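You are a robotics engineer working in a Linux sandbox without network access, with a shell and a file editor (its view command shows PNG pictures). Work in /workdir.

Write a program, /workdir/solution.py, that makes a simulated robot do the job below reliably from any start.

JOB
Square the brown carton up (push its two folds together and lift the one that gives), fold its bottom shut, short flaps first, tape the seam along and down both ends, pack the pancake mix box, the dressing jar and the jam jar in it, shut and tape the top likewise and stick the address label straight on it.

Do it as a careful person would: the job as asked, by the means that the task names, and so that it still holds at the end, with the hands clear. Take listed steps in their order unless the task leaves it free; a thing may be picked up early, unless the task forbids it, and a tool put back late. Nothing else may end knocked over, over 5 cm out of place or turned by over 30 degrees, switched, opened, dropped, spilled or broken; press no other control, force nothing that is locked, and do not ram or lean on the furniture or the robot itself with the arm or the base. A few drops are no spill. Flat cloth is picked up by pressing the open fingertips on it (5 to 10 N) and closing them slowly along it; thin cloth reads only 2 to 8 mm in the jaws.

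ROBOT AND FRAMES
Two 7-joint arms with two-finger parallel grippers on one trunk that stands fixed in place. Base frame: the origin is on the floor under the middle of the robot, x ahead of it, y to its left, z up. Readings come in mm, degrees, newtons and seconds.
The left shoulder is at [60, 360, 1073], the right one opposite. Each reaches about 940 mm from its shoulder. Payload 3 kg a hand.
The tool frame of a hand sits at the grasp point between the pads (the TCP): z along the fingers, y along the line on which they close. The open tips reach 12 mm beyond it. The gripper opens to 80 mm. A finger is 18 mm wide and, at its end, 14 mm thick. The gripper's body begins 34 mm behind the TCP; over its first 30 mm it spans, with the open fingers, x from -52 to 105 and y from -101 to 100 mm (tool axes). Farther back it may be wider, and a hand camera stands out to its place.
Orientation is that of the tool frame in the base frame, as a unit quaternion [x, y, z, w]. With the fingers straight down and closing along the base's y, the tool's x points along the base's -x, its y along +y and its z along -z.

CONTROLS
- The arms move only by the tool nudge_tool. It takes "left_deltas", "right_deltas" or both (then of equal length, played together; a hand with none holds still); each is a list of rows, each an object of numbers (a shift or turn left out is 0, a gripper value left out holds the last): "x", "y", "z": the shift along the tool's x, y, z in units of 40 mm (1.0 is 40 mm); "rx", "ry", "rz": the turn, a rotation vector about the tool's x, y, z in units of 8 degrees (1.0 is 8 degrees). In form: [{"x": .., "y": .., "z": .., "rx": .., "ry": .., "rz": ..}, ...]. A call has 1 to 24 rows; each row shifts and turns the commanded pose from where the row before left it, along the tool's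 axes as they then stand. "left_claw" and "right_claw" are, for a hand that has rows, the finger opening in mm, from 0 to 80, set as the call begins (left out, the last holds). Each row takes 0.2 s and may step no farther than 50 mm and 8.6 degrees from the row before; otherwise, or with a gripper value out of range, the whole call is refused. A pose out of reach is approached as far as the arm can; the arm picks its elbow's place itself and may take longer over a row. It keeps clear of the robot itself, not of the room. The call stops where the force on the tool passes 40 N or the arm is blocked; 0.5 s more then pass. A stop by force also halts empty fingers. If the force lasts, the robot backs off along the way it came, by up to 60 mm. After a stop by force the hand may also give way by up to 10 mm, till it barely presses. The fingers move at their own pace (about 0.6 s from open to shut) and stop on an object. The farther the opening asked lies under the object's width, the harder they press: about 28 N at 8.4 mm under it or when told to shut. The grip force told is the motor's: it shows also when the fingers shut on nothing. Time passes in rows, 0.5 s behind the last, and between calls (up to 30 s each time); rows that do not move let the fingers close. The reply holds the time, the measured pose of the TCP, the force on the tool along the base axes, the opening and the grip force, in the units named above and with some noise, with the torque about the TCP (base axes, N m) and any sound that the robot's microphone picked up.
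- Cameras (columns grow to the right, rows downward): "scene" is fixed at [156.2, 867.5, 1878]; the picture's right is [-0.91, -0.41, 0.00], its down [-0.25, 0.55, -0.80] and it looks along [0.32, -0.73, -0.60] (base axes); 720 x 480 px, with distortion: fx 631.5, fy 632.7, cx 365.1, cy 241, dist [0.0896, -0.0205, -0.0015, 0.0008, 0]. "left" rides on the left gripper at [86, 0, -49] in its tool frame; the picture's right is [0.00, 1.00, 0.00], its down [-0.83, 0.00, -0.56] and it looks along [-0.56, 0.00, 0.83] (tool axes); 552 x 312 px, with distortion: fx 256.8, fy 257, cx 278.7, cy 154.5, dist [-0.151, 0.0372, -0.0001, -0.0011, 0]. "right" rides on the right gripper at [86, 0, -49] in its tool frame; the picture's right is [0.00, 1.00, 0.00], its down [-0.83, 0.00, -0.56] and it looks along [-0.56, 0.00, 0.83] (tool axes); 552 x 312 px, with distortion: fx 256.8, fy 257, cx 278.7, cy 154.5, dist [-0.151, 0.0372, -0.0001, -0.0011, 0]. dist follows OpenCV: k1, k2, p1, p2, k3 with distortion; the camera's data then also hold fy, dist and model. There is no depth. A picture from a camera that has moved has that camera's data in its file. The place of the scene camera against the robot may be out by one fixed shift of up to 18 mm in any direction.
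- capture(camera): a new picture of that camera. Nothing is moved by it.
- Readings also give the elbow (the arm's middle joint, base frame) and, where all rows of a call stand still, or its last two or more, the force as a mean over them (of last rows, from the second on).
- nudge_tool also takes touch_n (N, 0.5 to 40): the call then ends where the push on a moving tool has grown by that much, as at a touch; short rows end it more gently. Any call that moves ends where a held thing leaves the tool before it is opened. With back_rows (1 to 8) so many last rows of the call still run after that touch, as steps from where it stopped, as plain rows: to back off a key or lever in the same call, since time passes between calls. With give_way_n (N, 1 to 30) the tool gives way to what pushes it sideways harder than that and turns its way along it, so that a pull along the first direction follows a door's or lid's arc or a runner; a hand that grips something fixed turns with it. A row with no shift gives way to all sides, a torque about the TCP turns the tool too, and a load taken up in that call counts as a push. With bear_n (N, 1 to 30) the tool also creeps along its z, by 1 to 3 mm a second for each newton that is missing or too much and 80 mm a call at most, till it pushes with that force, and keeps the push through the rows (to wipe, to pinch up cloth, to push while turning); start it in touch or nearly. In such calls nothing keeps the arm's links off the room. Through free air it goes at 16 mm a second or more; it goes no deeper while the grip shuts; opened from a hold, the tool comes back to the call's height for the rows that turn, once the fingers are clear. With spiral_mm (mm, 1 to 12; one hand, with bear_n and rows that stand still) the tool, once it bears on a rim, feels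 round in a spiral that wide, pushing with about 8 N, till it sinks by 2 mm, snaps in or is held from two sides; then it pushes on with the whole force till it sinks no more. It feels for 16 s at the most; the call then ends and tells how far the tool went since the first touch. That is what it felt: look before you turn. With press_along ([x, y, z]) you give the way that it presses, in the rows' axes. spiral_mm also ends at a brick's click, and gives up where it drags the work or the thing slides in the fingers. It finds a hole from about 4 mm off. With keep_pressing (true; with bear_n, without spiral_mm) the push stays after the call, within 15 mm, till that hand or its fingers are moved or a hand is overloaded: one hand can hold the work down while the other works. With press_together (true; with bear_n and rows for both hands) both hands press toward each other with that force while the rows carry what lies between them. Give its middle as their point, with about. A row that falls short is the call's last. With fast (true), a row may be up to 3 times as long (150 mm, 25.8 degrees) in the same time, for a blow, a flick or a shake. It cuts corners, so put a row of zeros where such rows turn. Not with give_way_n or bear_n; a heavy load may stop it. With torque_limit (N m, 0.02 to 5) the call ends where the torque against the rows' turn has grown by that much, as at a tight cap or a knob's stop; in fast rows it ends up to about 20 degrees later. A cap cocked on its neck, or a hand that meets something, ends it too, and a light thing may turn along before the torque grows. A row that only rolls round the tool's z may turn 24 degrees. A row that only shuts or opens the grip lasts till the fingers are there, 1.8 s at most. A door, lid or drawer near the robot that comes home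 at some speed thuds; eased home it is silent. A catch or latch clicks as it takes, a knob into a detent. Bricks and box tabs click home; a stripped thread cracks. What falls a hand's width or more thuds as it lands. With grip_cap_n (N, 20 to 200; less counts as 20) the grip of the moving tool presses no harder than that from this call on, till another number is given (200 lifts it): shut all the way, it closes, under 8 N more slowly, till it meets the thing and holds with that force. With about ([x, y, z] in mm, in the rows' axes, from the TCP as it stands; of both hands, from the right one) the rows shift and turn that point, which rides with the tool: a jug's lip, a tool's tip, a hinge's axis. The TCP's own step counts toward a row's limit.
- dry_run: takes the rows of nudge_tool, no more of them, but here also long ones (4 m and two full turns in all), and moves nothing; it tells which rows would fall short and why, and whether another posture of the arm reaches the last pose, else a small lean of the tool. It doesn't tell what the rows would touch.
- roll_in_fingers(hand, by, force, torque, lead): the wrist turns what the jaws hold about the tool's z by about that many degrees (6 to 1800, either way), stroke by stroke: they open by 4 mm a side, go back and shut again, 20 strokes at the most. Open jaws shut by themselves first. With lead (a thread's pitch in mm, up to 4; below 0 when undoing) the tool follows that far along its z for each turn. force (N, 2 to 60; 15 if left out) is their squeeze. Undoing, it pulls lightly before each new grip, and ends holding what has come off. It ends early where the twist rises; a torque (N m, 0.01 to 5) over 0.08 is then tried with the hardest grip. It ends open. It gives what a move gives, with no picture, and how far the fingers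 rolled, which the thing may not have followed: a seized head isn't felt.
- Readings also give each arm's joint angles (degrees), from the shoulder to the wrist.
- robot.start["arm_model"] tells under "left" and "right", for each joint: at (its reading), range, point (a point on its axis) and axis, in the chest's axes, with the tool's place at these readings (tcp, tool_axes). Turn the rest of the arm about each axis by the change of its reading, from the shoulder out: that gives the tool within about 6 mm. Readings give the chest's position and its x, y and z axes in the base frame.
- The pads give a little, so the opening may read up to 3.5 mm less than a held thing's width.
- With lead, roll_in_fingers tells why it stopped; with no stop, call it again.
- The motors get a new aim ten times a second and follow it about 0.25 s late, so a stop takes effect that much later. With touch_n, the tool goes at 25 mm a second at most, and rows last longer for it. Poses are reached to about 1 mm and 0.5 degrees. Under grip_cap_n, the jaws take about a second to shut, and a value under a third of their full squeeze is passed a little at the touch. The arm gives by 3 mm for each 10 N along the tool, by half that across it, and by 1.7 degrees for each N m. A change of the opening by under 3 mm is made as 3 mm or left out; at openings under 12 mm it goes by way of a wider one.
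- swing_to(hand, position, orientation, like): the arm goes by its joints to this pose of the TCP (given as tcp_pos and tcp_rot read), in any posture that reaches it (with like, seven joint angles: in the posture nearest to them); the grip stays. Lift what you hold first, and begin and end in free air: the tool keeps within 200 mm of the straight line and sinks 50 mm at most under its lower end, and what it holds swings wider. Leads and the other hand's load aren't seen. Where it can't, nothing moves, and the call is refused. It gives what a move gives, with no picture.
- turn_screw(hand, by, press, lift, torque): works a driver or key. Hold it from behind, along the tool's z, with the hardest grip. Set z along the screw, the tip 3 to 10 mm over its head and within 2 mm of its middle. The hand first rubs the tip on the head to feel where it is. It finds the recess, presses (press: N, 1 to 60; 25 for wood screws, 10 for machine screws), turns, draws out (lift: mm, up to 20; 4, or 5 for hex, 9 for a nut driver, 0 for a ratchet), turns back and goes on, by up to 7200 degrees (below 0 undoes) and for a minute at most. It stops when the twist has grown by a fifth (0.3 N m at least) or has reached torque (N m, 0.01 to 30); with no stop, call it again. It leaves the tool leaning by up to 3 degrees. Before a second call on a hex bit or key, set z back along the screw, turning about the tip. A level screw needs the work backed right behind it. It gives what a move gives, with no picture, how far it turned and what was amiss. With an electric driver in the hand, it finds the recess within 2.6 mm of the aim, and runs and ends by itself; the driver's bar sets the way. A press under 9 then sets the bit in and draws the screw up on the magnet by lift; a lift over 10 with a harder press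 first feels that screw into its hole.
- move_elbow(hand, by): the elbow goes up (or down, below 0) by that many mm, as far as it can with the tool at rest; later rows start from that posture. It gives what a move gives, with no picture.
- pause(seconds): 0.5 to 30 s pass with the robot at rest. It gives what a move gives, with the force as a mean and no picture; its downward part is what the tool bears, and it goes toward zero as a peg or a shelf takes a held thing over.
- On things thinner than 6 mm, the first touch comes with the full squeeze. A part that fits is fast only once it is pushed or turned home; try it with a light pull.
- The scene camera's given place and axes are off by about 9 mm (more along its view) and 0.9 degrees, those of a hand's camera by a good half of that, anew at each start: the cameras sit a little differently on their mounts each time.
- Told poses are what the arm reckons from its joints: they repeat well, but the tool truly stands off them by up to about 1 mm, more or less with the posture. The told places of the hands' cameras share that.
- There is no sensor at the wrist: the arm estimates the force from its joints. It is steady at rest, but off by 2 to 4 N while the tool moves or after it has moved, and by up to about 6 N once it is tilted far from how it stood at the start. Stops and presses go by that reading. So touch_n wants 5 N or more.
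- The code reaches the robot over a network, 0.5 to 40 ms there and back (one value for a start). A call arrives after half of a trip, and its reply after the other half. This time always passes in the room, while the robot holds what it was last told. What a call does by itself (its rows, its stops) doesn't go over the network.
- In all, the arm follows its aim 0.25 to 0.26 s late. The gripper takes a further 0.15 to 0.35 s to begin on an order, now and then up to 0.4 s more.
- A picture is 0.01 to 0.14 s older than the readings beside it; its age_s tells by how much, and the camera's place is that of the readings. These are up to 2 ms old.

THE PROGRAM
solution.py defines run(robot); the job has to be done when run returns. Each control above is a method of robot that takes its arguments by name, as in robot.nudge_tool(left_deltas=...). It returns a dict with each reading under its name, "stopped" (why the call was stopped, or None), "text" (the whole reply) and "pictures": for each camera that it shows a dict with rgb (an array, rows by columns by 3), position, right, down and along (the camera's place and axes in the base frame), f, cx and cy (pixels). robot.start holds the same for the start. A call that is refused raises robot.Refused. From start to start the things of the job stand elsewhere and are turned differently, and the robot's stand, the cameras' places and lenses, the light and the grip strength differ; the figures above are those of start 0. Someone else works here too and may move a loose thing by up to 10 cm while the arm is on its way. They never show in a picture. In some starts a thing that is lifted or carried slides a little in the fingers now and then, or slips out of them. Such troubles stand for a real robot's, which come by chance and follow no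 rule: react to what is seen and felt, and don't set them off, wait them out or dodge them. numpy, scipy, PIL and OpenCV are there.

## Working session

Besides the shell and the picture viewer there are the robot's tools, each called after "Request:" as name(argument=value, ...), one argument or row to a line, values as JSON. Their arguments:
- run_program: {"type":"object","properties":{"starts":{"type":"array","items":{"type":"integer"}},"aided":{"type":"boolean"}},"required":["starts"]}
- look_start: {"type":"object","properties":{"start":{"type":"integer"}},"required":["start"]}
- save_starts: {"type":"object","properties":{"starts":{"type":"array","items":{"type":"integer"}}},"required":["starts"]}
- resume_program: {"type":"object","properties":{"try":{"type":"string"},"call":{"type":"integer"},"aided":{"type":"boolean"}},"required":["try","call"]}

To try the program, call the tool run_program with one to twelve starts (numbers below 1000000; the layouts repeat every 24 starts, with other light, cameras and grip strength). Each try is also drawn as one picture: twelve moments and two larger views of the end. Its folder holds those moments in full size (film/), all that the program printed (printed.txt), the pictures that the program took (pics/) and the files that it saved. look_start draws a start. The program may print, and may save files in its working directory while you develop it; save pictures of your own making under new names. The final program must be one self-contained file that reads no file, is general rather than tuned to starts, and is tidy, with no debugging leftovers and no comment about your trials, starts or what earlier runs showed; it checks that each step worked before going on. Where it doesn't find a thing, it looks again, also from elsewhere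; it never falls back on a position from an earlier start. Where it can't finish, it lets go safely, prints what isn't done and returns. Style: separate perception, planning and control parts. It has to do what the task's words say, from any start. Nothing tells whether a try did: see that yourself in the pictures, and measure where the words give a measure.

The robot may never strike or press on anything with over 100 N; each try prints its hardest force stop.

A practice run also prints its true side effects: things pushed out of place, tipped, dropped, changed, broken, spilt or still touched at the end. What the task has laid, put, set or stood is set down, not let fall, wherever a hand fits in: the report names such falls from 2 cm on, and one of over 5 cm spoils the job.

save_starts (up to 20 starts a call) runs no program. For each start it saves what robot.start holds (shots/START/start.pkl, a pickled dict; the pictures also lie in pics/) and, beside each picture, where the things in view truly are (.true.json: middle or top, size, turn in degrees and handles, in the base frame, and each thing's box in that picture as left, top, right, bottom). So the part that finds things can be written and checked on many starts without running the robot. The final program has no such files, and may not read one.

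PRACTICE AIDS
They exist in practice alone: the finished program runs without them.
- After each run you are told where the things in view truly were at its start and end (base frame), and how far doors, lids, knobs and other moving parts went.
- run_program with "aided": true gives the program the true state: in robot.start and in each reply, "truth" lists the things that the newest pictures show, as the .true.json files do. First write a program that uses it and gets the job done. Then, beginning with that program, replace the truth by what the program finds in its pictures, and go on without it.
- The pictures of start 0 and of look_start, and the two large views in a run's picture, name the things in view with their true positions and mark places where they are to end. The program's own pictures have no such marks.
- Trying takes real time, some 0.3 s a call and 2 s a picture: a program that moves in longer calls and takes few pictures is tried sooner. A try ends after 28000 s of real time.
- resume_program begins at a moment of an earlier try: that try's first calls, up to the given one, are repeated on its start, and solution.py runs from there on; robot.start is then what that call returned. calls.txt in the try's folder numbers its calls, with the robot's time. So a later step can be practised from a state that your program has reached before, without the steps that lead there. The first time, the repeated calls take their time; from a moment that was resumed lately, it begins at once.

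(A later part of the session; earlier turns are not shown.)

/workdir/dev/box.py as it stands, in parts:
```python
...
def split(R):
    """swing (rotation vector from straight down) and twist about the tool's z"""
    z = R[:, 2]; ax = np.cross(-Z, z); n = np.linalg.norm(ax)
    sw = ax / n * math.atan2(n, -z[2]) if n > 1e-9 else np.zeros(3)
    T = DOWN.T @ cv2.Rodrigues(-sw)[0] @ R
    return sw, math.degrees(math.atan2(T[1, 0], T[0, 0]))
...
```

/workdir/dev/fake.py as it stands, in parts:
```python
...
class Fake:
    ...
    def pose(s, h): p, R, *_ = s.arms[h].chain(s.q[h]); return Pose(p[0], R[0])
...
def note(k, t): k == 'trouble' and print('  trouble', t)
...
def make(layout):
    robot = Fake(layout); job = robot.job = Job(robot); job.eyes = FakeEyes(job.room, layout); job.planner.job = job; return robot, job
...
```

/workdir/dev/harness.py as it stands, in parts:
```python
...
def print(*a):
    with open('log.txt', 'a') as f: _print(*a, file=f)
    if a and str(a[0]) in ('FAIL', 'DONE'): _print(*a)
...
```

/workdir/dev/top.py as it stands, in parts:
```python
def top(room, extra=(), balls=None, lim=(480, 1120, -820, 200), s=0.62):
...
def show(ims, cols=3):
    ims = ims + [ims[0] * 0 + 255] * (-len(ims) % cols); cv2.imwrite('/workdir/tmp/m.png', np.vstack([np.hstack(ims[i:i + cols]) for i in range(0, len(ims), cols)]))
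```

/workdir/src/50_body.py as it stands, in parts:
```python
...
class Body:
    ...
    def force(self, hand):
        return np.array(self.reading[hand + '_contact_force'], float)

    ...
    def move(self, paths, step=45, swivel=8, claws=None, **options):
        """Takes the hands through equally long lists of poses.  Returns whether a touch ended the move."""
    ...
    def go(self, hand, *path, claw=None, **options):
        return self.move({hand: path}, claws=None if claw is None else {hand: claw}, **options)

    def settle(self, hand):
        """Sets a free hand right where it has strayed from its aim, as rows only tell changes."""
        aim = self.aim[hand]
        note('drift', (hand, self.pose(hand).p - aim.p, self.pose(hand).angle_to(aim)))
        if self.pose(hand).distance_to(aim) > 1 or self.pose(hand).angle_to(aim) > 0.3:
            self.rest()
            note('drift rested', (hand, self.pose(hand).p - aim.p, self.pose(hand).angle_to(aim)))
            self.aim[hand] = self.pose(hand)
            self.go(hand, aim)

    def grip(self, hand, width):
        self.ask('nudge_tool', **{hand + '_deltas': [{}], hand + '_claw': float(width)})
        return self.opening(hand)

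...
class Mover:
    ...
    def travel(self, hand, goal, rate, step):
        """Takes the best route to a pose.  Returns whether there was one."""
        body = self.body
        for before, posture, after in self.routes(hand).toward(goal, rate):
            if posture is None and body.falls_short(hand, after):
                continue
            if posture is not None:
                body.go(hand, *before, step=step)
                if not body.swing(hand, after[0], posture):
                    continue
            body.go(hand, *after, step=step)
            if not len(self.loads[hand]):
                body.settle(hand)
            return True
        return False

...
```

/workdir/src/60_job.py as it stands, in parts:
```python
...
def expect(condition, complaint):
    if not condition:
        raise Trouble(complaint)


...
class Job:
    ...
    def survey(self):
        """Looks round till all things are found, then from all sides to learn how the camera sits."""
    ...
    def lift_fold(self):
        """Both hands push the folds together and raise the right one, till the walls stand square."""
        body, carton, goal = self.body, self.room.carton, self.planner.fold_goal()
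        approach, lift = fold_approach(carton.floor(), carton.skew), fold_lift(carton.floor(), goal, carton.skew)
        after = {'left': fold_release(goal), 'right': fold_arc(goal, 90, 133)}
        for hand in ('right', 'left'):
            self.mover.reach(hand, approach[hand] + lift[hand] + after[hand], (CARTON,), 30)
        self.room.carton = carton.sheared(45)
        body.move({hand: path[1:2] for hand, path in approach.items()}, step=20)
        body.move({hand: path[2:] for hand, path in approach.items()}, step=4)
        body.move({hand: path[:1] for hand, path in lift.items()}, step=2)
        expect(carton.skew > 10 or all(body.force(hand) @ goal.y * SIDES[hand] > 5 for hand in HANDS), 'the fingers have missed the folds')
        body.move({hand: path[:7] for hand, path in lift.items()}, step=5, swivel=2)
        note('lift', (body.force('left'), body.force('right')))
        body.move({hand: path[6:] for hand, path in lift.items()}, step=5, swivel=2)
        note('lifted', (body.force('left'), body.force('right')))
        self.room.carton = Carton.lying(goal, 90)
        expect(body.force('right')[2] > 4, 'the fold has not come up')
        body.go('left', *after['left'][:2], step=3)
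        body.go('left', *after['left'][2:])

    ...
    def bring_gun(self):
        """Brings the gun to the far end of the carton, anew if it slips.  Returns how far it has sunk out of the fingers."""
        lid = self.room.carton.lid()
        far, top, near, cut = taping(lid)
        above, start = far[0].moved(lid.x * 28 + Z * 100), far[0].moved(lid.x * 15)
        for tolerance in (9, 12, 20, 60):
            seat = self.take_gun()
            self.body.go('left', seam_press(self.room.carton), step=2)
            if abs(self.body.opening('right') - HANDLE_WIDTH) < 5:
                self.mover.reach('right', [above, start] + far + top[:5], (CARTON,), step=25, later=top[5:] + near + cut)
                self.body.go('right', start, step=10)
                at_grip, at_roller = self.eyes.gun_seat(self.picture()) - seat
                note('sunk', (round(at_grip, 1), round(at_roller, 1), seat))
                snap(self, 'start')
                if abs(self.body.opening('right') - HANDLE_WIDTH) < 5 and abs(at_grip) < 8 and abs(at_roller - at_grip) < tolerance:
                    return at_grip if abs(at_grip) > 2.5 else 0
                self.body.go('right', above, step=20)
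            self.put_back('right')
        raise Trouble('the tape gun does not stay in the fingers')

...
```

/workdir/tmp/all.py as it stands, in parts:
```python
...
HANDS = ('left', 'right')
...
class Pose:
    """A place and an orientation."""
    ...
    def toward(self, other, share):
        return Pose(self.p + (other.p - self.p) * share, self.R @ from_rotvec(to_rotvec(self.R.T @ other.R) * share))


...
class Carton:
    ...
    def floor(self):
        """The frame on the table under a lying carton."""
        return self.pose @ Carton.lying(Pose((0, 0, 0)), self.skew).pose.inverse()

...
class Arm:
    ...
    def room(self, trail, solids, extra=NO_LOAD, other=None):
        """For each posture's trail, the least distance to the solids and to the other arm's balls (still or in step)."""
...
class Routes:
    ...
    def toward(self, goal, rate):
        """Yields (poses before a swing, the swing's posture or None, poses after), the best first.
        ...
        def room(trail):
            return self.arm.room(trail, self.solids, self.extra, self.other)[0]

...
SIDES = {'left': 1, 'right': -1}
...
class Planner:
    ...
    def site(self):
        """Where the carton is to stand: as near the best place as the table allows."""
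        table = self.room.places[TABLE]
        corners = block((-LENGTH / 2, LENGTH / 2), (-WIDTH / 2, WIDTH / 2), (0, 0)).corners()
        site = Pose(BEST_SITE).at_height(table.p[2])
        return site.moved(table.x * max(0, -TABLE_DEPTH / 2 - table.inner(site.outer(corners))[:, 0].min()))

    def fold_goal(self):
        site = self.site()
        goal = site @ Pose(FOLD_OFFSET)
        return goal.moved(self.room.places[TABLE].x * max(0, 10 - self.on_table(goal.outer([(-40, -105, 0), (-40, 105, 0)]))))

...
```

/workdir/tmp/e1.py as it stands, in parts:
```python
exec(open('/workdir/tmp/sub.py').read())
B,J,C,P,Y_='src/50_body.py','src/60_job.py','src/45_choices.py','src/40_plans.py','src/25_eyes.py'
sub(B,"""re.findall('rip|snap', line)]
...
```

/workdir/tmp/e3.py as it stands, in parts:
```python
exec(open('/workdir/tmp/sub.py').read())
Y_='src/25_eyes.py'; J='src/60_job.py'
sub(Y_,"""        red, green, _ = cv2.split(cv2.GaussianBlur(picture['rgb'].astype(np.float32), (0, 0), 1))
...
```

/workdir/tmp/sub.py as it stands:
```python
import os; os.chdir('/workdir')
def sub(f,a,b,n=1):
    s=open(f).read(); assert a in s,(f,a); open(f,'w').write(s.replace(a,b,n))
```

Request:
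run_program(
  starts=[21,20,12],
  aided=true,
)

```text
start 21: the program ran to its end; ended at 202 s after 126 calls; force stops 0; side effects: none; picture: runs/084_start21/film.png
truly, at the start (base frame, mm): pancake mix box middle [696.0, 43.0, 761.0], turned 90.0 degrees; brown carton inside top [615.0, -281.0, 818.0], turned -67.0 degrees; dressing jar middle [817.0, 80.0, 772.0], turned -142.0 degrees; jam jar middle [774.0, -73.0, 772.0], turned 9.0 degrees; address label middle [628.0, -643.0, 815.0], turned -115.0 degrees; brown carton left bottom flap middle [566.0, -269.0, 748.0], turned to 0.0 degrees (shut 90.0, open 0.0); brown carton front bottom flap middle [574.0, -298.0, 742.0], turned to 0.0 degrees (shut 90.0, open 0.0); brown carton back bottom flap middle [632.0, -436.0, 751.0], turned to 0.0 degrees (shut 90.0, open 0.0); brown carton right bottom flap middle [648.0, -463.0, 744.0], turned to -0.0 degrees (shut 90.0, open 0.0); brown carton left wall middle [644.0, -236.0, 748.0], turned to 2.0 degrees (shut 90.0, open 0.0); brown carton back wall middle [714.0, -402.0, 751.0], turned to 178.0 degrees (shut 90.0, open 0.0); label feeder middle [652.0, -654.0, 777.0], turned -115.0 degrees; brown carton left top flap middle [723.0, -203.0, 748.0], turned to 0.0 degrees (shut 90.0, open 0.0)
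truly, at the end (base frame, mm): brown carton middle [630.0, -328.0, 742.0], turned -90.0 degrees; pancake mix box middle [738.0, 34.0, 761.0], turned 91.0 degrees; brown carton inside top [585.0, -328.0, 818.0], turned -90.0 degrees; dressing jar middle [817.0, 80.0, 772.0], turned -142.0 degrees; jam jar middle [661.0, 81.0, 772.0], turned 9.0 degrees; address label middle [628.0, -643.0, 815.0], turned -115.0 degrees; brown carton back bottom flap middle [541.0, -326.0, 895.0], turned to 0.0 degrees (shut 90.0, open 0.0); brown carton back wall middle [630.0, -326.0, 895.0], turned to 89.1 degrees (shut 90.0, open 0.0); brown carton left bottom flap middle [544.0, -220.0, 819.0], turned to 0.0 degrees (shut 90.0, open 0.0); brown carton right bottom flap middle [545.0, -434.0, 819.0], turned to -0.0 degrees (shut 90.0, open 0.0); brown carton front bottom flap middle [541.0, -328.0, 742.0], turned to 0.1 degrees (shut 90.0, open 0.0); brown carton left wall middle [629.0, -220.0, 819.0], turned to 90.9 degrees (shut 90.0, open 0.0); brown carton right wall middle [630.0, -434.0, 819.0], turned to 90.9 degrees (shut 90.0, open 0.0); brown carton back top flap middle [718.0, -325.0, 895.0], turned to 0.0 degrees (shut 90.0, open 0.0); brown carton right top flap middle [715.0, -434.0, 819.0], turned to -0.0 degrees (shut 90.0, open 0.0); brown carton front top flap middle [718.0, -328.0, 742.0], turned to 0.1 degrees (shut 90.0, open 0.0)
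truly, parts that move: brown carton left bottom flap turns from 90 (shut) to 0 (open) degrees: 0 at the start, 0 to 0 on the way, 0 at the end; brown carton front bottom flap turns from 90 (shut) to 0 (open) degrees: 0 at the start, 0 to 0.2 on the way, 0.1 at the end; brown carton back bottom flap turns from 90 (shut) to 0 (open) degrees: 0 at the start, 0 to 0 on the way, 0 at the end; brown carton right bottom flap turns from 90 (shut) to 0 (open) degrees: -0 at the start, -0 to -0 on the way, -0 at the end; brown carton left wall turns from 90 (shut) to 0 (open) degrees: 2 at the start, 2 to 134.9 on the way, 90.9 at the end; brown carton back wall turns from 90 (shut) to 0 (open) degrees: 178 at the start, 45.1 to 178 on the way, 89.1 at the end; brown carton left top flap turns from 90 (shut) to 0 (open) degrees: 0 at the start, 0 to 0 on the way, 0 at the end; brown carton back top flap turns from 90 (shut) to 0 (open) degrees: 0 at the start, 0 to 0 on the way, 0 at the end

start 20: the program ran to its end; ended at 170 s after 98 calls; force stops 0; side effects: none; picture: runs/084_start20/film.png
truly, at the start (base frame, mm): brown carton middle [665.0, -221.0, 742.0], turned -81.0 degrees; pancake mix box middle [663.0, -49.0, 761.0], turned 3.0 degrees; brown carton inside top [621.0, -227.0, 818.0], turned -81.0 degrees; dressing jar middle [641.0, 65.0, 772.0], turned -3.0 degrees; jam jar middle [833.0, 58.0, 772.0], turned -115.0 degrees; address label middle [731.0, -588.0, 815.0], turned -119.0 degrees; brown carton back bottom flap middle [600.0, -382.0, 751.0], turned to 0.0 degrees (shut 90.0, open 0.0); brown carton front bottom flap middle [578.0, -234.0, 742.0], turned to 0.0 degrees (shut 90.0, open 0.0); brown carton left bottom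 flap middle [577.0, -204.0, 748.0], turned to 0.0 degrees (shut 90.0, open 0.0); brown carton back wall middle [688.0, -369.0, 751.0], turned to 178.0 degrees (shut 90.0, open 0.0); brown carton left wall middle [661.0, -191.0, 748.0], turned to 2.0 degrees (shut 90.0, open 0.0); brown carton back top flap middle [776.0, -356.0, 751.0], turned to 0.0 degrees (shut 90.0, open 0.0); brown carton front top flap middle [753.0, -207.0, 742.0], turned to 0.0 degrees (shut 90.0, open 0.0); brown carton left top flap middle [745.0, -178.0, 748.0], turned to 0.0 degrees (shut 90.0, open 0.0)
truly, at the end (base frame, mm): brown carton middle [630.0, -327.0, 742.0], turned -90.0 degrees; pancake mix box middle [722.0, 22.0, 761.0], turned 93.0 degrees; brown carton inside top [585.0, -327.0, 818.0], turned -90.0 degrees; dressing jar middle [641.0, 65.0, 772.0], turned -3.0 degrees; jam jar middle [833.0, 58.0, 772.0], turned -115.0 degrees; address label middle [731.0, -588.0, 815.0], turned -119.0 degrees; brown carton back bottom flap middle [541.0, -324.0, 895.0], turned to 0.0 degrees (shut 90.0, open 0.0); brown carton back wall middle [630.0, -324.0, 895.0], turned to 88.9 degrees (shut 90.0, open 0.0); brown carton left bottom flap middle [545.0, -218.0, 819.0], turned to 0.0 degrees (shut 90.0, open 0.0); brown carton right bottom flap middle [545.0, -432.0, 819.0], turned to -0.0 degrees (shut 90.0, open 0.0); brown carton front bottom flap middle [541.0, -327.0, 742.0], turned to 0.1 degrees (shut 90.0, open 0.0); brown carton left wall middle [630.0, -218.0, 819.0], turned to 91.1 degrees (shut 90.0, open 0.0); brown carton right wall middle [630.0, -432.0, 819.0], turned to 91.1 degrees (shut 90.0, open 0.0); brown carton back top flap middle [719.0, -324.0, 895.0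], turned to 0.0 degrees (shut 90.0, open 0.0); brown carton right top flap middle [715.0, -432.0, 819.0], turned to -0.0 degrees (shut 90.0, open 0.0); brown carton front top flap middle [719.0, -327.0, 742.0], turned to 0.1 degrees (shut 90.0, open 0.0)
truly, parts that move: brown carton back bottom flap turns from 90 (shut) to 0 (open) degrees: 0 at the start, 0 to 0 on the way, 0 at the end; brown carton front bottom flap turns from 90 (shut) to 0 (open) degrees: 0 at the start, 0 to 0.1 on the way, 0.1 at the end; brown carton left bottom flap turns from 90 (shut) to 0 (open) degrees: 0 at the start, 0 to 0 on the way, 0 at the end; brown carton back wall turns from 90 (shut) to 0 (open) degrees: 178 at the start, 45 to 178 on the way, 88.9 at the end; brown carton left wall turns from 90 (shut) to 0 (open) degrees: 2 at the start, 2 to 135 on the way, 91.1 at the end; brown carton back top flap turns from 90 (shut) to 0 (open) degrees: 0 at the start, 0 to 0 on the way, 0 at the end; brown carton front top flap turns from 90 (shut) to 0 (open) degrees: 0 at the start, 0 to 0.1 on the way, 0.1 at the end; brown carton left top flap turns from 90 (shut) to 0 (open) degrees: 0 at the start, 0 to 0 on the way, 0 at the end

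start 12: the program ran to its end; ended at 194 s after 123 calls; force stops 0; side effects: none; picture: runs/084_start12/film.png
truly, at the start (base frame, mm): brown carton middle [659.0, -230.0, 742.0], turned -91.0 degrees; pancake mix box middle [613.0, -52.0, 761.0], turned 0.0 degrees; brown carton inside top [614.0, -229.0, 818.0], turned -91.0 degrees; dressing jar middle [806.0, -34.0, 772.0], turned 122.0 degrees; jam jar middle [630.0, 37.0, 772.0], turned -76.0 degrees; address label middle [688.0, -590.0, 815.0], turned -88.0 degrees; brown carton back bottom flap middle [569.0, -379.0, 751.0], turned to 0.0 degrees (shut 90.0, open 0.0); brown carton back wall middle [657.0, -380.0, 751.0], turned to 178.0 degrees (shut 90.0, open 0.0); brown carton front bottom flap middle [570.0, -229.0, 742.0], turned to 0.0 degrees (shut 90.0, open 0.0); brown carton left bottom flap middle [574.0, -199.0, 748.0], turned to 0.0 degrees (shut 90.0, open 0.0); brown carton left wall middle [659.0, -200.0, 748.0], turned to 2.0 degrees (shut 90.0, open 0.0); brown carton back top flap middle [746.0, -381.0, 751.0], turned to 0.0 degrees (shut 90.0, open 0.0); label feeder middle [714.0, -589.0, 777.0], turned -88.0 degrees; brown carton front top flap middle [748.0, -231.0, 742.0], turned to 0.0 degrees (shut 90.0, open 0.0); brown carton left top flap middle [744.0, -201.0, 748.0], turned to 0.0 degrees (shut 90.0, open 0.0)
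truly, at the end (base frame, mm): brown carton middle [629.0, -328.0, 742.0], turned -90.0 degrees; pancake mix box middle [723.0, 67.0, 761.0], turned 0.0 degrees; brown carton inside top [584.0, -328.0, 818.0], turned -90.0 degrees; dressing jar middle [806.0, -34.0, 772.0], turned 122.0 degrees; jam jar middle [604.0, 66.0, 772.0], turned -76.0 degrees; address label middle [688.0, -590.0, 815.0], turned -88.0 degrees; brown carton back bottom flap middle [540.0, -326.0, 895.0], turned to 0.0 degrees (shut 90.0, open 0.0); brown carton back wall middle [629.0, -327.0, 895.0], turned to 89.3 degrees (shut 90.0, open 0.0); brown carton left bottom flap middle [544.0, -220.0, 819.0], turned to 0.0 degrees (shut 90.0, open 0.0); brown carton right bottom flap middle [543.0, -434.0, 819.0], turned to -0.0 degrees (shut 90.0, open 0.0); brown carton front bottom flap middle [540.0, -328.0, 742.0], turned to 0.1 degrees (shut 90.0, open 0.0); brown carton left wall middle [629.0, -221.0, 819.0], turned to 90.7 degrees (shut 90.0, open 0.0); brown carton right wall middle [628.0, -434.0, 819.0], turned to 90.7 degrees (shut 90.0, open 0.0); brown carton back top flap middle [718.0, -327.0, 895.0], turned to 0.0 degrees (shut 90.0, open 0.0); brown carton left top flap middle [714.0, -221.0, 819.0], turned to 0.0 degrees (shut 90.0, open 0.0); brown carton right top flap middle [713.0, -435.0, 819.0], turned to -0.0 degrees (shut 90.0, open 0.0)
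truly, parts that move: brown carton back bottom flap turns from 90 (shut) to 0 (open) degrees: 0 at the start, 0 to 0 on the way, 0 at the end; brown carton back wall turns from 90 (shut) to 0 (open) degrees: 178 at the start, 45.2 to 178 on the way, 89.3 at the end; brown carton front bottom flap turns from 90 (shut) to 0 (open) degrees: 0 at the start, 0 to 0.1 on the way, 0.1 at the end; brown carton left bottom flap turns from 90 (shut) to 0 (open) degrees: 0 at the start, 0 to 0 on the way, 0 at the end; brown carton left wall turns from 90 (shut) to 0 (open) degrees: 2 at the start, 2 to 134.8 on the way, 90.7 at the end; brown carton back top flap turns from 90 (shut) to 0 (open) degrees: 0 at the start, 0 to 0 on the way, 0 at the end; brown carton front top flap turns from 90 (shut) to 0 (open) degrees: 0 at the start, 0 to 0.1 on the way, 0.1 at the end; brown carton left top flap turns from 90 (shut) to 0 (open) degrees: 0 at the start, 0 to 0 on the way, 0 at the end
```

```bash
cd /workdir; for s in 21 20 12; do echo == $s; grep -E "NOTE|TROUBLE|cart " runs/084_start$s/log.txt | sed 's/np.float64//g; s/array//g; s/NOTE//' | sed -E 's/([0-9]\.[0-9][0-9])[0-9]+/\1/g' | cut -c1-110; done | head -90
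```

```text
== 21
   drift ('left', ([ 0. , -0.2,  0.5]), 0.0)
   drift ('right', ([ 0.2,  0. , -0.5]), 0.30)
   drift rested ('right', ([-0.1,  0.2, -0.3]), 0.30)
   drift ('right', ([-0.5,  0.3,  0.9]), 0.39)
   drift rested ('right', ([-0.6,  0.1,  0.9]), 0.27)
   drift ('right', ([ 0.2, -0.1,  0.1]), 0.19)
  survey 3 True  leaf 87/105 labe 68/84 tape 158/189 panc 61/72 dres 26/30 jam  25/30 cart 568/782
   drift ('right', ([ 0.4,  0.2, -0.5]), 0.34)
   drift rested ('right', ([ 0.3,  0.3, -0.3]), 0.34)
   drift ('right', ([-0.5, -0.3,  0.3]), 0.33)
   drift rested ('right', ([-0.5, -0.5,  0.2]), 0.33)
   drift ('right', ([-0.3,  0.2,  0.9]), 0.25)
   drift ('right', ([-0.2,  0.4,  0.5]), 0.38)
   drift rested ('right', ([-0.1,  0.4,  0.3]), 0.34)
   drift ('right', ([ 0.4, -0.1,  0.1]), 0.42)
   drift rested ('right', ([ 0.3, -0.3, -0. ]), 0.36)
   drift ('right', ([ 0.8,  0.5, -0.2]), 0.21)
   drift ('right', ([-0.2, -1.1, -0. ]), 0.34)
   drift rested ('right', ([-0.3, -1. , -0.4]), 0.24)
   drift ('right', ([-0.5,  0.3, -0.8]), 0.44)
   drift rested ('right', ([-0.3,  0.2, -0.3]), 0.36)
   drift ('right', ([ 0.5, -0.4,  1.8]), 0.45)
   drift rested ('right', ([ 0.3, -0.2,  2. ]), 0.45)
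   drift ('right', ([-0.2, -0.7,  0.6]), 0.09)
    6 t117   cart 235/298 [ 644.8 -233.5] 13.8  2.0 err[-1.8 -0.8 -0.3] true  skew 2.0  
   drift ('right', ([-0.1, -0.5,  0.4]), 0.35)
   drift rested ('right', ([-0. , -0.4,  0.4]), 0.35)
    7 t120   cart 233/299 [ 645.1 -233.3] 13.8  2.0 err[-1.5 -0.6 -0.3] true  skew 2.0  
   drift ('right', ([-0.8, -0.4, -0.9]), 0.39)
   drift rested ('right', ([-0.8,  0.1, -0.7]), 0.25)
   drift ('left', ([ 0.4, -0.1, -0.2]), 0.49)
   drift rested ('left', ([ 0.5, -0.5, -0.1]), 0.49)
   lift (([-0.8,  6.3, -1.3]), ([ 1.8, -6.6,  0.5]))
   lifted (([ 0. , -1.7, -1.4]), ([-1.9, -3.8, 10. ]))
   drift ('left', ([ 0.5,  0.6, -0.6]), 0.42)
   drift rested ('left', ([ 0.5,  0.5, -0.4]), 0.48)
   drift ('right', ([-0.8,  0.8,  0.3]), 0.11)
   drift rested ('right', ([-0.7,  0.9,  0.5]), 0.13)
    8 t202   cart 330/361 [ 628.4 -329.7] -0.1  91.4 err[-1.1 -1.  -0.2] true  skew 90.9  
== 20
   drift ('left', ([ 0.1, -0.5,  0.2]), 0.16)
   drift ('right', ([ 0. , -0.3, -0.3]), 0.24)
   drift ('right', ([-0.5,  1.1,  0.6]), 0.23)
   drift rested ('right', ([-0.4,  0.6,  0.6]), 0.23)
   drift ('right', ([ 0.8,  0.1, -0. ]), 0.27)
  survey 3 True  leaf 68/103 labe 44/84 tape 109/162 panc 53/72 dres 23/30 jam  27/29 cart 547/765
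   drift ('right', ([-0.3, -0.7, -0.1]), 0.30)
   drift rested ('right', ([-0.4, -0.5,  0. ]), 0.40)
   drift ('right', ([ 0.6, -0.3, -0.1]), 0.16)
   drift ('right', ([ 0.2,  0.1, -0. ]), 0.22)
   drift ('right', ([-0.1, -1. , -0.1]), 0.42)
   drift rested ('right', ([-0.5, -0.5, -0.1]), 0.34)
   drift ('right', ([-0.2,  0.3, -0.7]), 0.40)
   drift rested ('right', ([-0.2,  0.3, -0.4]), 0.45)
   drift ('right', ([-3.1, -0.6,  2.3]), 0.49)
   drift rested ('right', ([-3.2, -0.2,  2.1]), 0.31)
   drift ('right', ([ 0.1,  0.8, -0.5]), 0.36)
   drift rested ('right', ([0.2, 0.7, 0.3]), 0.36)
    4 t90   cart 237/297 [ 611.4 -244.1] -8.4  2.0 err[-1.6  0.9 -0.3] true  skew 2.0  
   drift ('right', ([-0.2, -0.4, -1.1]), 0.43)
   drift rested ('right', ([-0.2, -0.4, -1. ]), 0.43)
    5 t94   cart 249/298 [ 611.2 -243.8] -8.4  2.0 err[-1.8  1.2 -0.3] true  skew 2.0  
   drift ('right', ([ 0.5,  0.4, -0. ]), 0.21)
   drift ('left', ([-0.8,  1.1, -0.2]), 0.57)
   drift rested ('left', ([-0.6,  1. ,  0.1]), 0.58)
   lift (([ 0.6, 10.9, -2.7]), ([-0.7, -8.8,  0.1]))
   lifted (([ 0.1, -0.6, -4.3]), ([-0.8, -0.2,  7.1]))
   drift ('left', ([-1.6, -1.4, -0.9]), 0.49)
   drift rested ('left', ([-1.6, -1.5, -0.9]), 0.58)
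   drift ('right', ([ 0.1, -0.1,  0.1]), 0.33)
   drift rested ('right', ([0.1, 0. , 0. ]), 0.33)
    6 t170   cart 299/365 [ 627.  -326.9] 0.2  91.4 err[-2.5  0.2 -0.3] true  skew 91.1  
== 12
   drift ('left', ([-0.4,  0. , -0.3]), 0.11)
   drift ('right', ([-0.1,  0.2, -0. ]), 0.36)
   drift rested ('right', ([-0.1,  0.4,  0.2]), 0.21)
   drift ('right', ([-0.3,  0.2, -0.2]), 0.20)
   drift ('right', ([-1.2,  0.7, -0.2]), 0.41)
   drift rested ('right', ([-1.1,  0.3, -0.2]), 0.36)
  survey 3 True  leaf 69/102 labe 65/84 tape 119/167 panc 60/72 dres 27/30 jam  31/31 cart 484/764
   drift ('right', ([-0.4, -0.7, -0.9]), 0.24)
   drift rested ('right', ([-0.5, -0.5, -0.8]), 0.28)
   drift ('right', ([ 0.3,  0.1, -0. ]), 0.45)
   drift rested ('right', ([ 0.3,  0.1, -0.1]), 0.52)
   drift ('right', ([-0.6,  0.1,  0.2]), 0.24)
   drift ('right', ([-0.2,  0.2,  0.2]), 0.59)
   drift rested ('right', ([-0.1,  0.2, -0. ]), 0.45)
   drift ('right', ([ 0.2, -0. , -0.9]), 0.19)
   drift ('right', ([ 0.4, -0.9, -0.5]), 0.26)
```

```bash
cd /workdir; cat > tmp/e4.py <<'E'
exec(open('/workdir/tmp/sub.py').read())
B,J='src/50_body.py','src/60_job.py'
s=open(B).read(); a=s.index("    def settle("); b=s.index("    def grip(")
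open(B,'w').write(s[:a]+'''    def settle(self, hand, trust=0):
        """Rows only tell changes, so the aim strays.  A hand in free air shows where it is, and less surely how it is turned."""
        self.aim[hand] = Pose(self.pose(hand).p, self.aim[hand].toward(self.pose(hand), trust).R)

'''+s[b:])
sub(B,"""            if not len(self.loads[hand]):
                body.settle(hand)
""","""            body.settle(hand, 0 if len(self.loads[hand]) else 0.3)
""")
sub(J,"""                self.body.go('right', start, step=10)
""","""                self.body.go('right', start, step=10)
                self.body.settle('right')
""")
sub(J,"""        body.move({hand: path[:1] for hand, path in lift.items()}, step=2)
        expect(carton.skew > 10 or all(body.force(hand) @ goal.y * SIDES[hand] > 5 for hand in HANDS), 'the fingers have missed the folds')
        body.move({hand: path[:7] for hand, path in lift.items()}, step=5, swivel=2)
        note('lift', (body.force('left'), body.force('right')))
        body.move({hand: path[6:] for hand, path in lift.items()}, step=5, swivel=2)
        note('lifted', (body.force('left'), body.force('right')))
""","""        for part, step, least in ((slice(1), 2, 10), (slice(7), 5, 5)):
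            body.move({hand: path[part] for hand, path in lift.items()}, step=step, swivel=2)
            note('lift', (body.force('left'), body.force('right')))
            expect(carton.skew > 10 or (body.force('left') - body.force('right')) @ goal.y > least, 'the fingers have missed the folds')
        body.move({hand: path[min(7, len(path) - 1):] for hand, path in lift.items()}, step=5, swivel=2)
""")
E
python3 tmp/e4.py; grep "lift" runs/084_start12/log.txt; cat dev/top.py; cat > tmp/tt.py <<'E'
exec(open('/workdir/dev/fake.py').read().split("if __name__")[0])
exec(open('/workdir/dev/top.py').read())
ims=[]
for L in (4,6,13):
    r, job = make(L); r.moves=[]; job.survey()
    print(L, {n:(P.p[:2].round().tolist(), round(P.yaw)) for n,P in job.room.places.items()}, job.room.carton.floor().p, job.room.carton.floor().yaw, job.planner.site().p, job.planner.fold_goal().p)
    ims.append(top(job.room))
show(ims)
E
python3 tmp/tt.py
```

```text
  NOTE lift (array([ 0.9,  9.8, -0.3]), array([ 1.3, -7.5,  0.7]))
  NOTE lifted (array([1.9, 1.4, 0.1]), array([-1.8, -1.9,  6.5]))
def top(room, extra=(), balls=None, lim=(480, 1120, -820, 200), s=0.62):
    W, H = int((lim[3] - lim[2]) * s), int((lim[1] - lim[0]) * s); im = np.full((H, W, 3), 255, np.uint8)
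    px = lambda P: np.round(np.column_stack([(lim[3] - P[:, 1]) * s, (lim[1] - P[:, 0]) * s])).astype(np.int32)
    if balls is not None:
        for b in balls: cv2.circle(im, tuple(map(int, px(b[None])[0])), int(b[3] * s), (255, 235, 220), -1)
    def draw(solids, col):
        for x in solids: cv2.polylines(im, [cv2.convexHull(px(x.corners()))], True, col, 1, cv2.LINE_AA)
    for n, P in room.places.items(): draw([x.placed(P) for x in SHAPES[n][:1 if n == TABLE else 9]], {GUN: (0, 0, 255), DRESSING: (0, 160, 0), JAM: (0, 0, 200), PANCAKE: (0, 180, 220)}.get(n, (0, 0, 0)))
    if room.carton: draw(room.carton.solids(), (40, 90, 150))
    for n, P in extra: draw([x.placed(P) for x in SHAPES[n]], (255, 100, 0))
    for y, col in ((-360, (200, 0, 200)), (360, (0, 200, 0))):
        for r in (790, 905): cv2.circle(im, tuple(map(int, px(np.array([[60, y]]))[0])), int(r * s), col, 1)
    return im
def show(ims, cols=3):
    ims = ims + [ims[0] * 0 + 255] * (-len(ims) % cols); cv2.imwrite('/workdir/tmp/m.png', np.vstack([np.hstack(ims[i:i + cols]) for i in range(0, len(ims), cols)]))
4 {'table': ([793.0, -168.0], 45), 'leaflet': ([809.0, 70.0], 46), 'label feeder': ([942.0, -438.0], 32), 'tape gun': ([1070.0, -286.0], 132), 'pancake mix box': ([408.0, -6.0], 123), 'dressing jar': ([501.0, -94.0], 42), 'jam jar': ([581.0, 86.0], 42)} [ 667. -200.  740.] 40.80591797995605 [ 658. -205.  740.] [ 692. -261.  740.]
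6 {'table': ([795.0, -167.0], 45), 'leaflet': ([780.0, 72.0], 46), 'label feeder': ([922.0, -400.0], 62), 'tape gun': ([1031.0, -237.0], 131), 'pancake mix box': ([488.0, -88.0], -27), 'dressing jar': ([481.0, 51.0], 42), 'jam jar': ([587.0, 0.0], 42)} [ 648. -202.  740.] 47.24223350951464 [ 659. -204.  740.] [ 694. -260.  740.]
13 {'table': ([796.0, -169.0], 45), 'leaflet': ([747.0, 78.0], 52), 'label feeder': ([921.0, -403.0], 34), 'tape gun': ([1047.0, -242.0], 123), 'pancake mix box': ([489.0, -70.0], 90), 'dressing jar': ([590.0, -11.0], 45), 'jam jar': ([1043.0, -293.0], 45)} [ 657. -189.  740.] 52.27041096935373 [ 659. -204.  740.] [ 693. -260.  740.]
```

```bash
cd /workdir; cat tmp/surveys.py; ls -d runs/*start13 runs/*start4 runs/*start6; sed -i 's/ims.append(top(job.room))/ims.append(top(job.room, lim=(250,1330,-720,380), s=0.58))/' tmp/tt.py; python3 tmp/tt.py >/dev/null; python3 - <<'E'
import cv2, numpy as np
a=cv2.imread('/workdir/tmp/m.png'); b=np.hstack([cv2.resize(cv2.imread(f'/workdir/shots/{s}/pics/000_scene.png'),(a.shape[1]//3,425)) for s in (4,6,13)])
cv2.imwrite('/workdir/tmp/m.png', np.vstack([a[:,:b.shape[1]],b]))
E
```

```text
import glob,pickle,re
out={}
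for d in sorted(glob.glob('/workdir/runs/0[78]*_start*')):
    for f in sorted(glob.glob(d+'/look00[1-4].pkl')):
        x=pickle.load(open(f,'rb'))
        if x['kind']=='calibrate' and x['after'].get('centred') and len(x['after']['places'])==7: out[int(d.split('start')[1])%24]=(d[-12:],x['after']); break
print({k:v[0] for k,v in sorted(out.items())}); pickle.dump({k:v[1] for k,v in out.items()},open('/workdir/dev/surveys.pkl','wb'))
runs/005_start13
runs/005_start4
runs/005_start6
runs/049_start4
runs/079_start4
runs/081_start13
runs/081_start4
runs/081_start6
```

View /workdir/tmp/m.png

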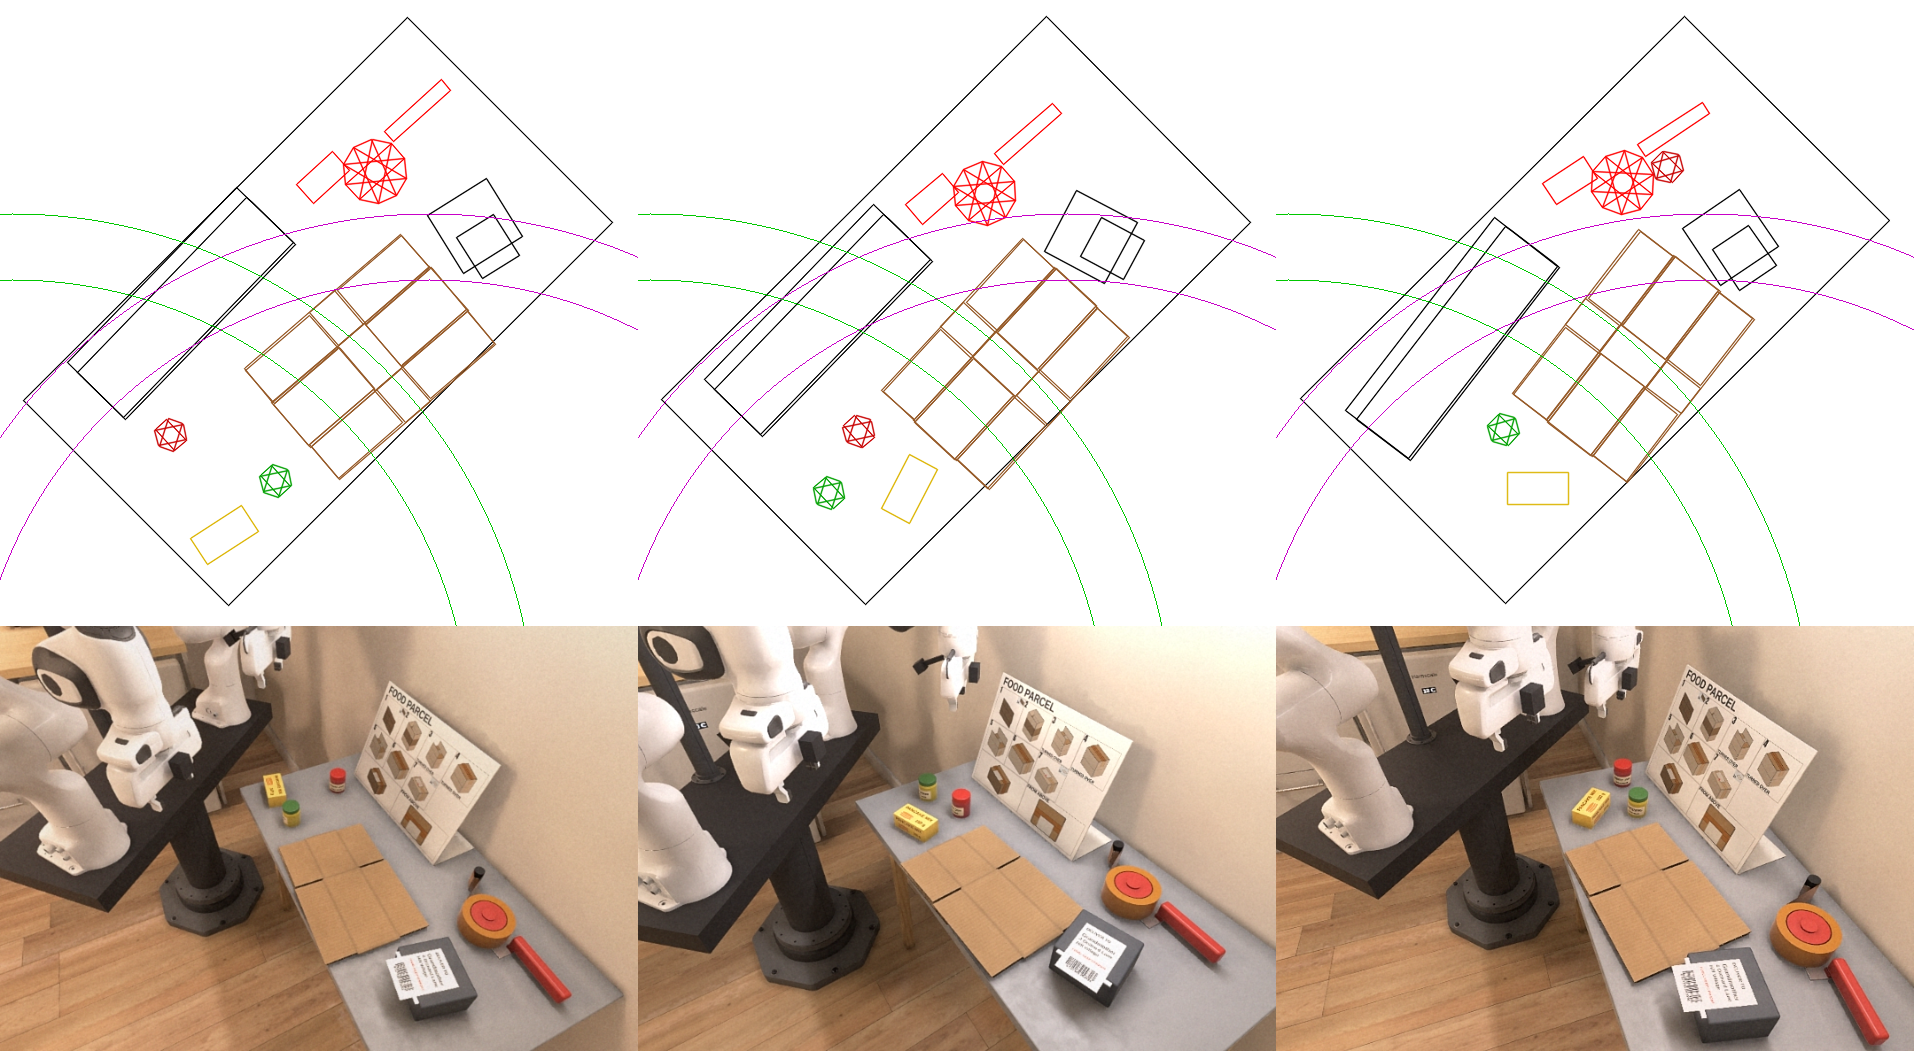

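```bash
cd /workdir; cat src/25_eyes.py | sed -n 1,175p
```

```text
# =============================================================================================
# Perception: the things
# =============================================================================================

def jar_look(colour):
    return Outline.circle(62.8 * Z, 24.2, colour), JAR_HEIGHT * Z, colour, 0


def gun_outline():
    """The ring of the roll, the top of the handle and the end of the roller."""
    hub = vec(36.6, 10.7, 54.1)
    core = Outline.circle(hub, 38.1, ORANGE)
    handle = Outline.lines([(-34, -7.5, 43.5), (-151.4, -7.5, 43.5), (-151.4, -26.8, 43.5), (-34, -26.8, 43.5)], RED, 7)
    return Outline.join([Outline(core.points, core.along, -core.inward, core.colours), Outline.circle(hub, 53.6, ORANGE), handle,
                         Outline.circle(vec(141.6, -50.9, 54.2), 12, DARK, 10)])


LABEL_OUTLINE = Outline.rectangle((-58, 58), (-38.2, 38.2), 0.8, WHITE)
LABEL_MIDDLE = LABEL_END + X * LABEL_LENGTH / 2
LOOKS = {               # each thing's outline, a point on it with its colour, and how far it may be turned on the table
    PANCAKE: (Outline.rectangle((-52.8, 52.8), (-27, 27), 40.7, YELLOW), PANCAKE_SIZE[2] * Z, YELLOW, 90),
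    DRESSING: jar_look(GREEN),
    JAM: jar_look(RED),
    GUN: (gun_outline(), GUN_HUB, RED, 180),
    FEEDER: (LABEL_OUTLINE.placed(Pose(LABEL_MIDDLE)), LABEL_MIDDLE, WHITE, 75),
    LABEL: (LABEL_OUTLINE, 0 * Z, WHITE, 90),
    LEAFLET: (Outline.lines([(-5, 210, 190), (-69.6, 210, 5), (-69.6, -210, 5), (-5, -210, 190)], CREAM, 20, vec(-0.94, 0, 0.33)),
              vec(-30, 0, 90), ANY, 20),
    TABLE: (Outline.rectangle((-TABLE_DEPTH / 2, TABLE_DEPTH / 2), (-TABLE_WIDTH / 2, TABLE_WIDTH / 2), 0, GREY, 45), 0 * Z, ANY, 0),
}


TAPE_OUTLINE = Outline.join([Outline.lines([(-side * LENGTH / 2, -side * TAPE_WIDTH / 2, 0.3), (side * LENGTH / 2, -side * TAPE_WIDTH / 2, 0.3)], ORANGE)
                             for side in (-1, 1)])
RESTING_FLAPS = ((0, 0, 0, 0), (0, 55, 0, 55), (0, 88, 52, 88), SPRUNG, (-68, 0, -68, 0))
FLAP_FACE = np.array([(x, face * CARD / 2, z) for x in range(-60, 61, 20) for z in (12, 29, 46, 63) for face in (-1, 1)])


@functools.lru_cache()
def plate_outline(wall, flap):
    """Both faces of a wall, or of a flap without its hinge."""
    half, height = (WIDTH / 2, SHORT_HINGE) if wall % 2 else (LENGTH / 2, LONG_HINGE)
    corners = ([(2 - half, 0), (2 - half, FLAP), (half - 2, FLAP), (half - 2, 0)] if flap
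               else [(-half, -height), (-half, height), (half, height), (half, -height), (-half, -height)])
    return Outline.join([Outline.lines([(x, face * CARD / 2, z) for x, z in corners], BROWN, 12, Y) for face in (-1, 1)])


def carton_outline(carton):
    """The walls and the upper flaps, and the lower ones too while it lies.  Of taped flaps the tape shows best."""
    ends = [end for end in (1, -1) if not (carton.taped if end > 0 else carton.stands())]
    return Outline.join([plate_outline(k, False).placed(carton.wall(k)) for k in range(4)]
                        + [plate_outline(k, True).placed(carton.flap(k, end=end)) for k in range(4) for end in ends]
                        + [TAPE_OUTLINE.placed(carton.lid())] * carton.taped)


def variants(carton):
    """Other ways in which the carton's creases may have come to rest."""
    if carton.lies() and carton.skew > 10:
        return [carton.sheared(skew) for skew in range(2, 135, 11)]
    return [carton.changed(upper=upper) for upper in RESTING_FLAPS if carton.stands() and carton.upper != SHUT]


def grid(reach_x, reach_y, step):
    return np.array([(x, y, 0) for x in np.arange(-(reach_x // step), reach_x // step + 1) * step
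                     for y in np.arange(-(reach_y // step), reach_y // step + 1) * step], float)


class Eyes:
    """Keeps the room up to date from the pictures of the hands' cameras."""

    def __init__(self, room):
        self.room = room
        self.mounts = dict.fromkeys(HANDS, Pose((0, 0, 0)))

    def view(self, picture):
        table = self.room.places.get(TABLE, BEFORE_ROBOT)
        return View(picture, self.mounts[picture['hand']], table.outer(grid(TABLE_DEPTH / 2 - 10, TABLE_WIDTH / 2 - 10, 12)))

    def outline(self, name, thing):
        return carton_outline(thing) if name == CARTON else LOOKS[name][0].placed(thing)

    def shown(self, name, thing, view):
        """Which points of a thing's outline a view should show.  The red and green edges are round and show only as contours."""
        outline = self.outline(name, thing)
        solids = self.room.solids(name, TABLE) + (thing.solids() if name == CARTON else [])
        contour = (outline.inward * (outline.points - view.camera.p)).sum(axis=1) < 15
        return view.shows(outline.points, solids) & (contour | ~np.isin(outline.colours, (RED, GREEN)))

    def spots(self, name, views, colour, height, step):
        """The points over the table, and not on other things, at which some view shows a thing's colour."""
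        points = self.room.places[TABLE].outer(grid(TABLE_DEPTH / 2, TABLE_WIDTH / 2, step)) * (1, 1, 0) + height * Z
        alike = [Solid(solid.pose, 2 * solid.half + 30)
                 for solid in self.room.solids(name, CARTON, *(other for other in LOOKS if LOOKS[other][2] != colour))]

        def coloured(view):
            behind = points + (points - view.camera.p) * (height - BEFORE_ROBOT.p[2]) / (view.camera.p[2] - height)
            return view.share(colour, view.project(points)) * view.shows(behind, alike)
        points = points[np.max([coloured(view) for view in views], axis=0) > 0.5]
        return points[clearance(points[:, None] - 20 * Z, self.room.solids(name, TABLE, CARTON)) > 0]

    def seek(self, name, views, guess, reach=2000, step=8):
        """Looks for a thing within reach of a guessed place.  Returns its place, or None."""
        outline, anchor, colour, freedom = LOOKS[name]
        about = guess.outer(anchor)
        shifts = grid(reach, reach, step) if colour == ANY else self.spots(name, views, colour, about[2], step) - about
        shifts = shifts[np.linalg.norm(shifts, axis=1) <= reach]
        if not len(shifts):
            return None
        turns = span(-freedom, freedom, math.degrees(1.4 * step / np.linalg.norm(outline.points - anchor, axis=1).max())) if freedom else [0]
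        place = shifted(guess, search([(view, outline.placed(guess), 1) for view in views], about, shifts, turns, step), about)
        shown, cameras = [self.shown(name, place, view) for view in views], [view.camera for view in views]
        change, agreeing = adjust(lambda change: (outline.placed(shifted(place, change)), cameras), (9, 9, 5 if freedom else 0.01), views, shown)
        self.report(name, shifted(place, change), views, shown, agreeing)
        return shifted(place, change) if agreeing.sum() >= max(9, (0.25 if len(views) > 1 else 0.45) * np.sum(shown)) else None

    def report(self, *_):
        pass

    @staticmethod
    def seek_table(views, step=12):
        """The place at which the table would cover most of the grey that the views show, and least else; or None."""
        choices, points = [], grid(600, 816, step).reshape(1 + 1200 // step, -1, 3)
        near = np.linalg.norm(points, axis=-1) < 280
        for yaw in span(-60, 60, 3):
            frame = Pose.upright(BEFORE_ROBOT.p, yaw)
            pixels = [view.project(frame.outer(points)) for view in views]
            grey, seen = (sum(view.share(colour, uv) for view, uv in zip(views, pixels)) for colour in (GREY, ANY))
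            covered = near * cv2.blur((grey - 0.3 * seen) / np.maximum(seen, 1), (TABLE_WIDTH // step, TABLE_DEPTH // step),
                                      borderType=cv2.BORDER_CONSTANT)
            choices.append((covered.max(), frame @ Pose(points.reshape(-1, 3)[covered.argmax()])))
        share, place = max(choices, key=lambda choice: choice[0])
        return place if share > 0.05 else None

    def survey(self, pictures):
        """Finds what it can of the table and the things on it.  Returns whether that is all of them."""
        room, table = self.room, self.seek_table([self.view(picture) for picture in pictures])
        if table is None:
            return False
        room.places.clear()
        room.places[TABLE] = table
        views = [self.view(picture) for picture in pictures]
        for name in (LEAFLET, FEEDER, GUN, *GOODS):
            place = (self.seek(name, views, table @ Pose((TABLE_DEPTH / 2 - 70, TABLE_WIDTH / 4, 0)), 130, 16) if name == LEAFLET
                     else self.seek(name, views, table))
            if place:
                room.places[name] = place
        room.carton, share = self.seek_flat(views, Carton.lying(table, 2), 60)
        return len(room.places) == len(SHAPES) and share > 0.25

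    def seek_flat(self, views, guess, freedom):
        """Looks for the flat carton all over the table."""
        about = guess.floor().at(0, -WIDTH / 2, 2 * CARD)
        shifts = self.spots(CARTON, views, BROWN, about[2], 20) - about
        if not len(shifts):
            return guess, 0
        rim = Outline.rectangle((-ON_FLAPS, ON_FLAPS), (-LENGTH / 2 - WIDTH, LENGTH / 2), 2 * CARD, BROWN, 25).placed(guess.floor())
        change = search([(view, rim, 1) for view in views], about, shifts, span(-freedom, freedom, 6), 20)
        return self.fit_carton(guess.changed(pose=shifted(guess.pose, change, about)), views)

    def calibrate(self, pictures):
        """Finds how the right camera truly sits on its mount, so that all things agree in all pictures."""
        views, room = [self.view(picture) for picture in pictures], self.room
        things, mount = {**room.places, CARTON: room.carton}, self.mounts['right']

        def changed(changes):
            moved = {name: thing.changed(pose=shifted(thing.pose, change)) if name == CARTON else shifted(thing, change)
                     for (name, thing), change in zip(things.items(), changes[6:].reshape(-1, 3))}
            return moved, mount @ Pose(changes[:3], from_rotvec(np.radians(changes[3:6])))

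        def model(changes):
            moved, mount = changed(changes)
            return Outline.join([self.outline(*item) for item in moved.items()]), [view.told @ mount for view in views]
        shown = [np.concatenate([self.shown(name, thing, view) for name, thing in things.items()]) for view in views]
        spreads = [5] * 3 + [0.6] * 3 + [value for name in things for value in (9, 9, 0.01 if name in (DRESSING, JAM) else 3)]
        changes, agreeing = adjust(model, spreads, views, shown, (12, 10, 8, 6, 4, 3, 2, 2))
```

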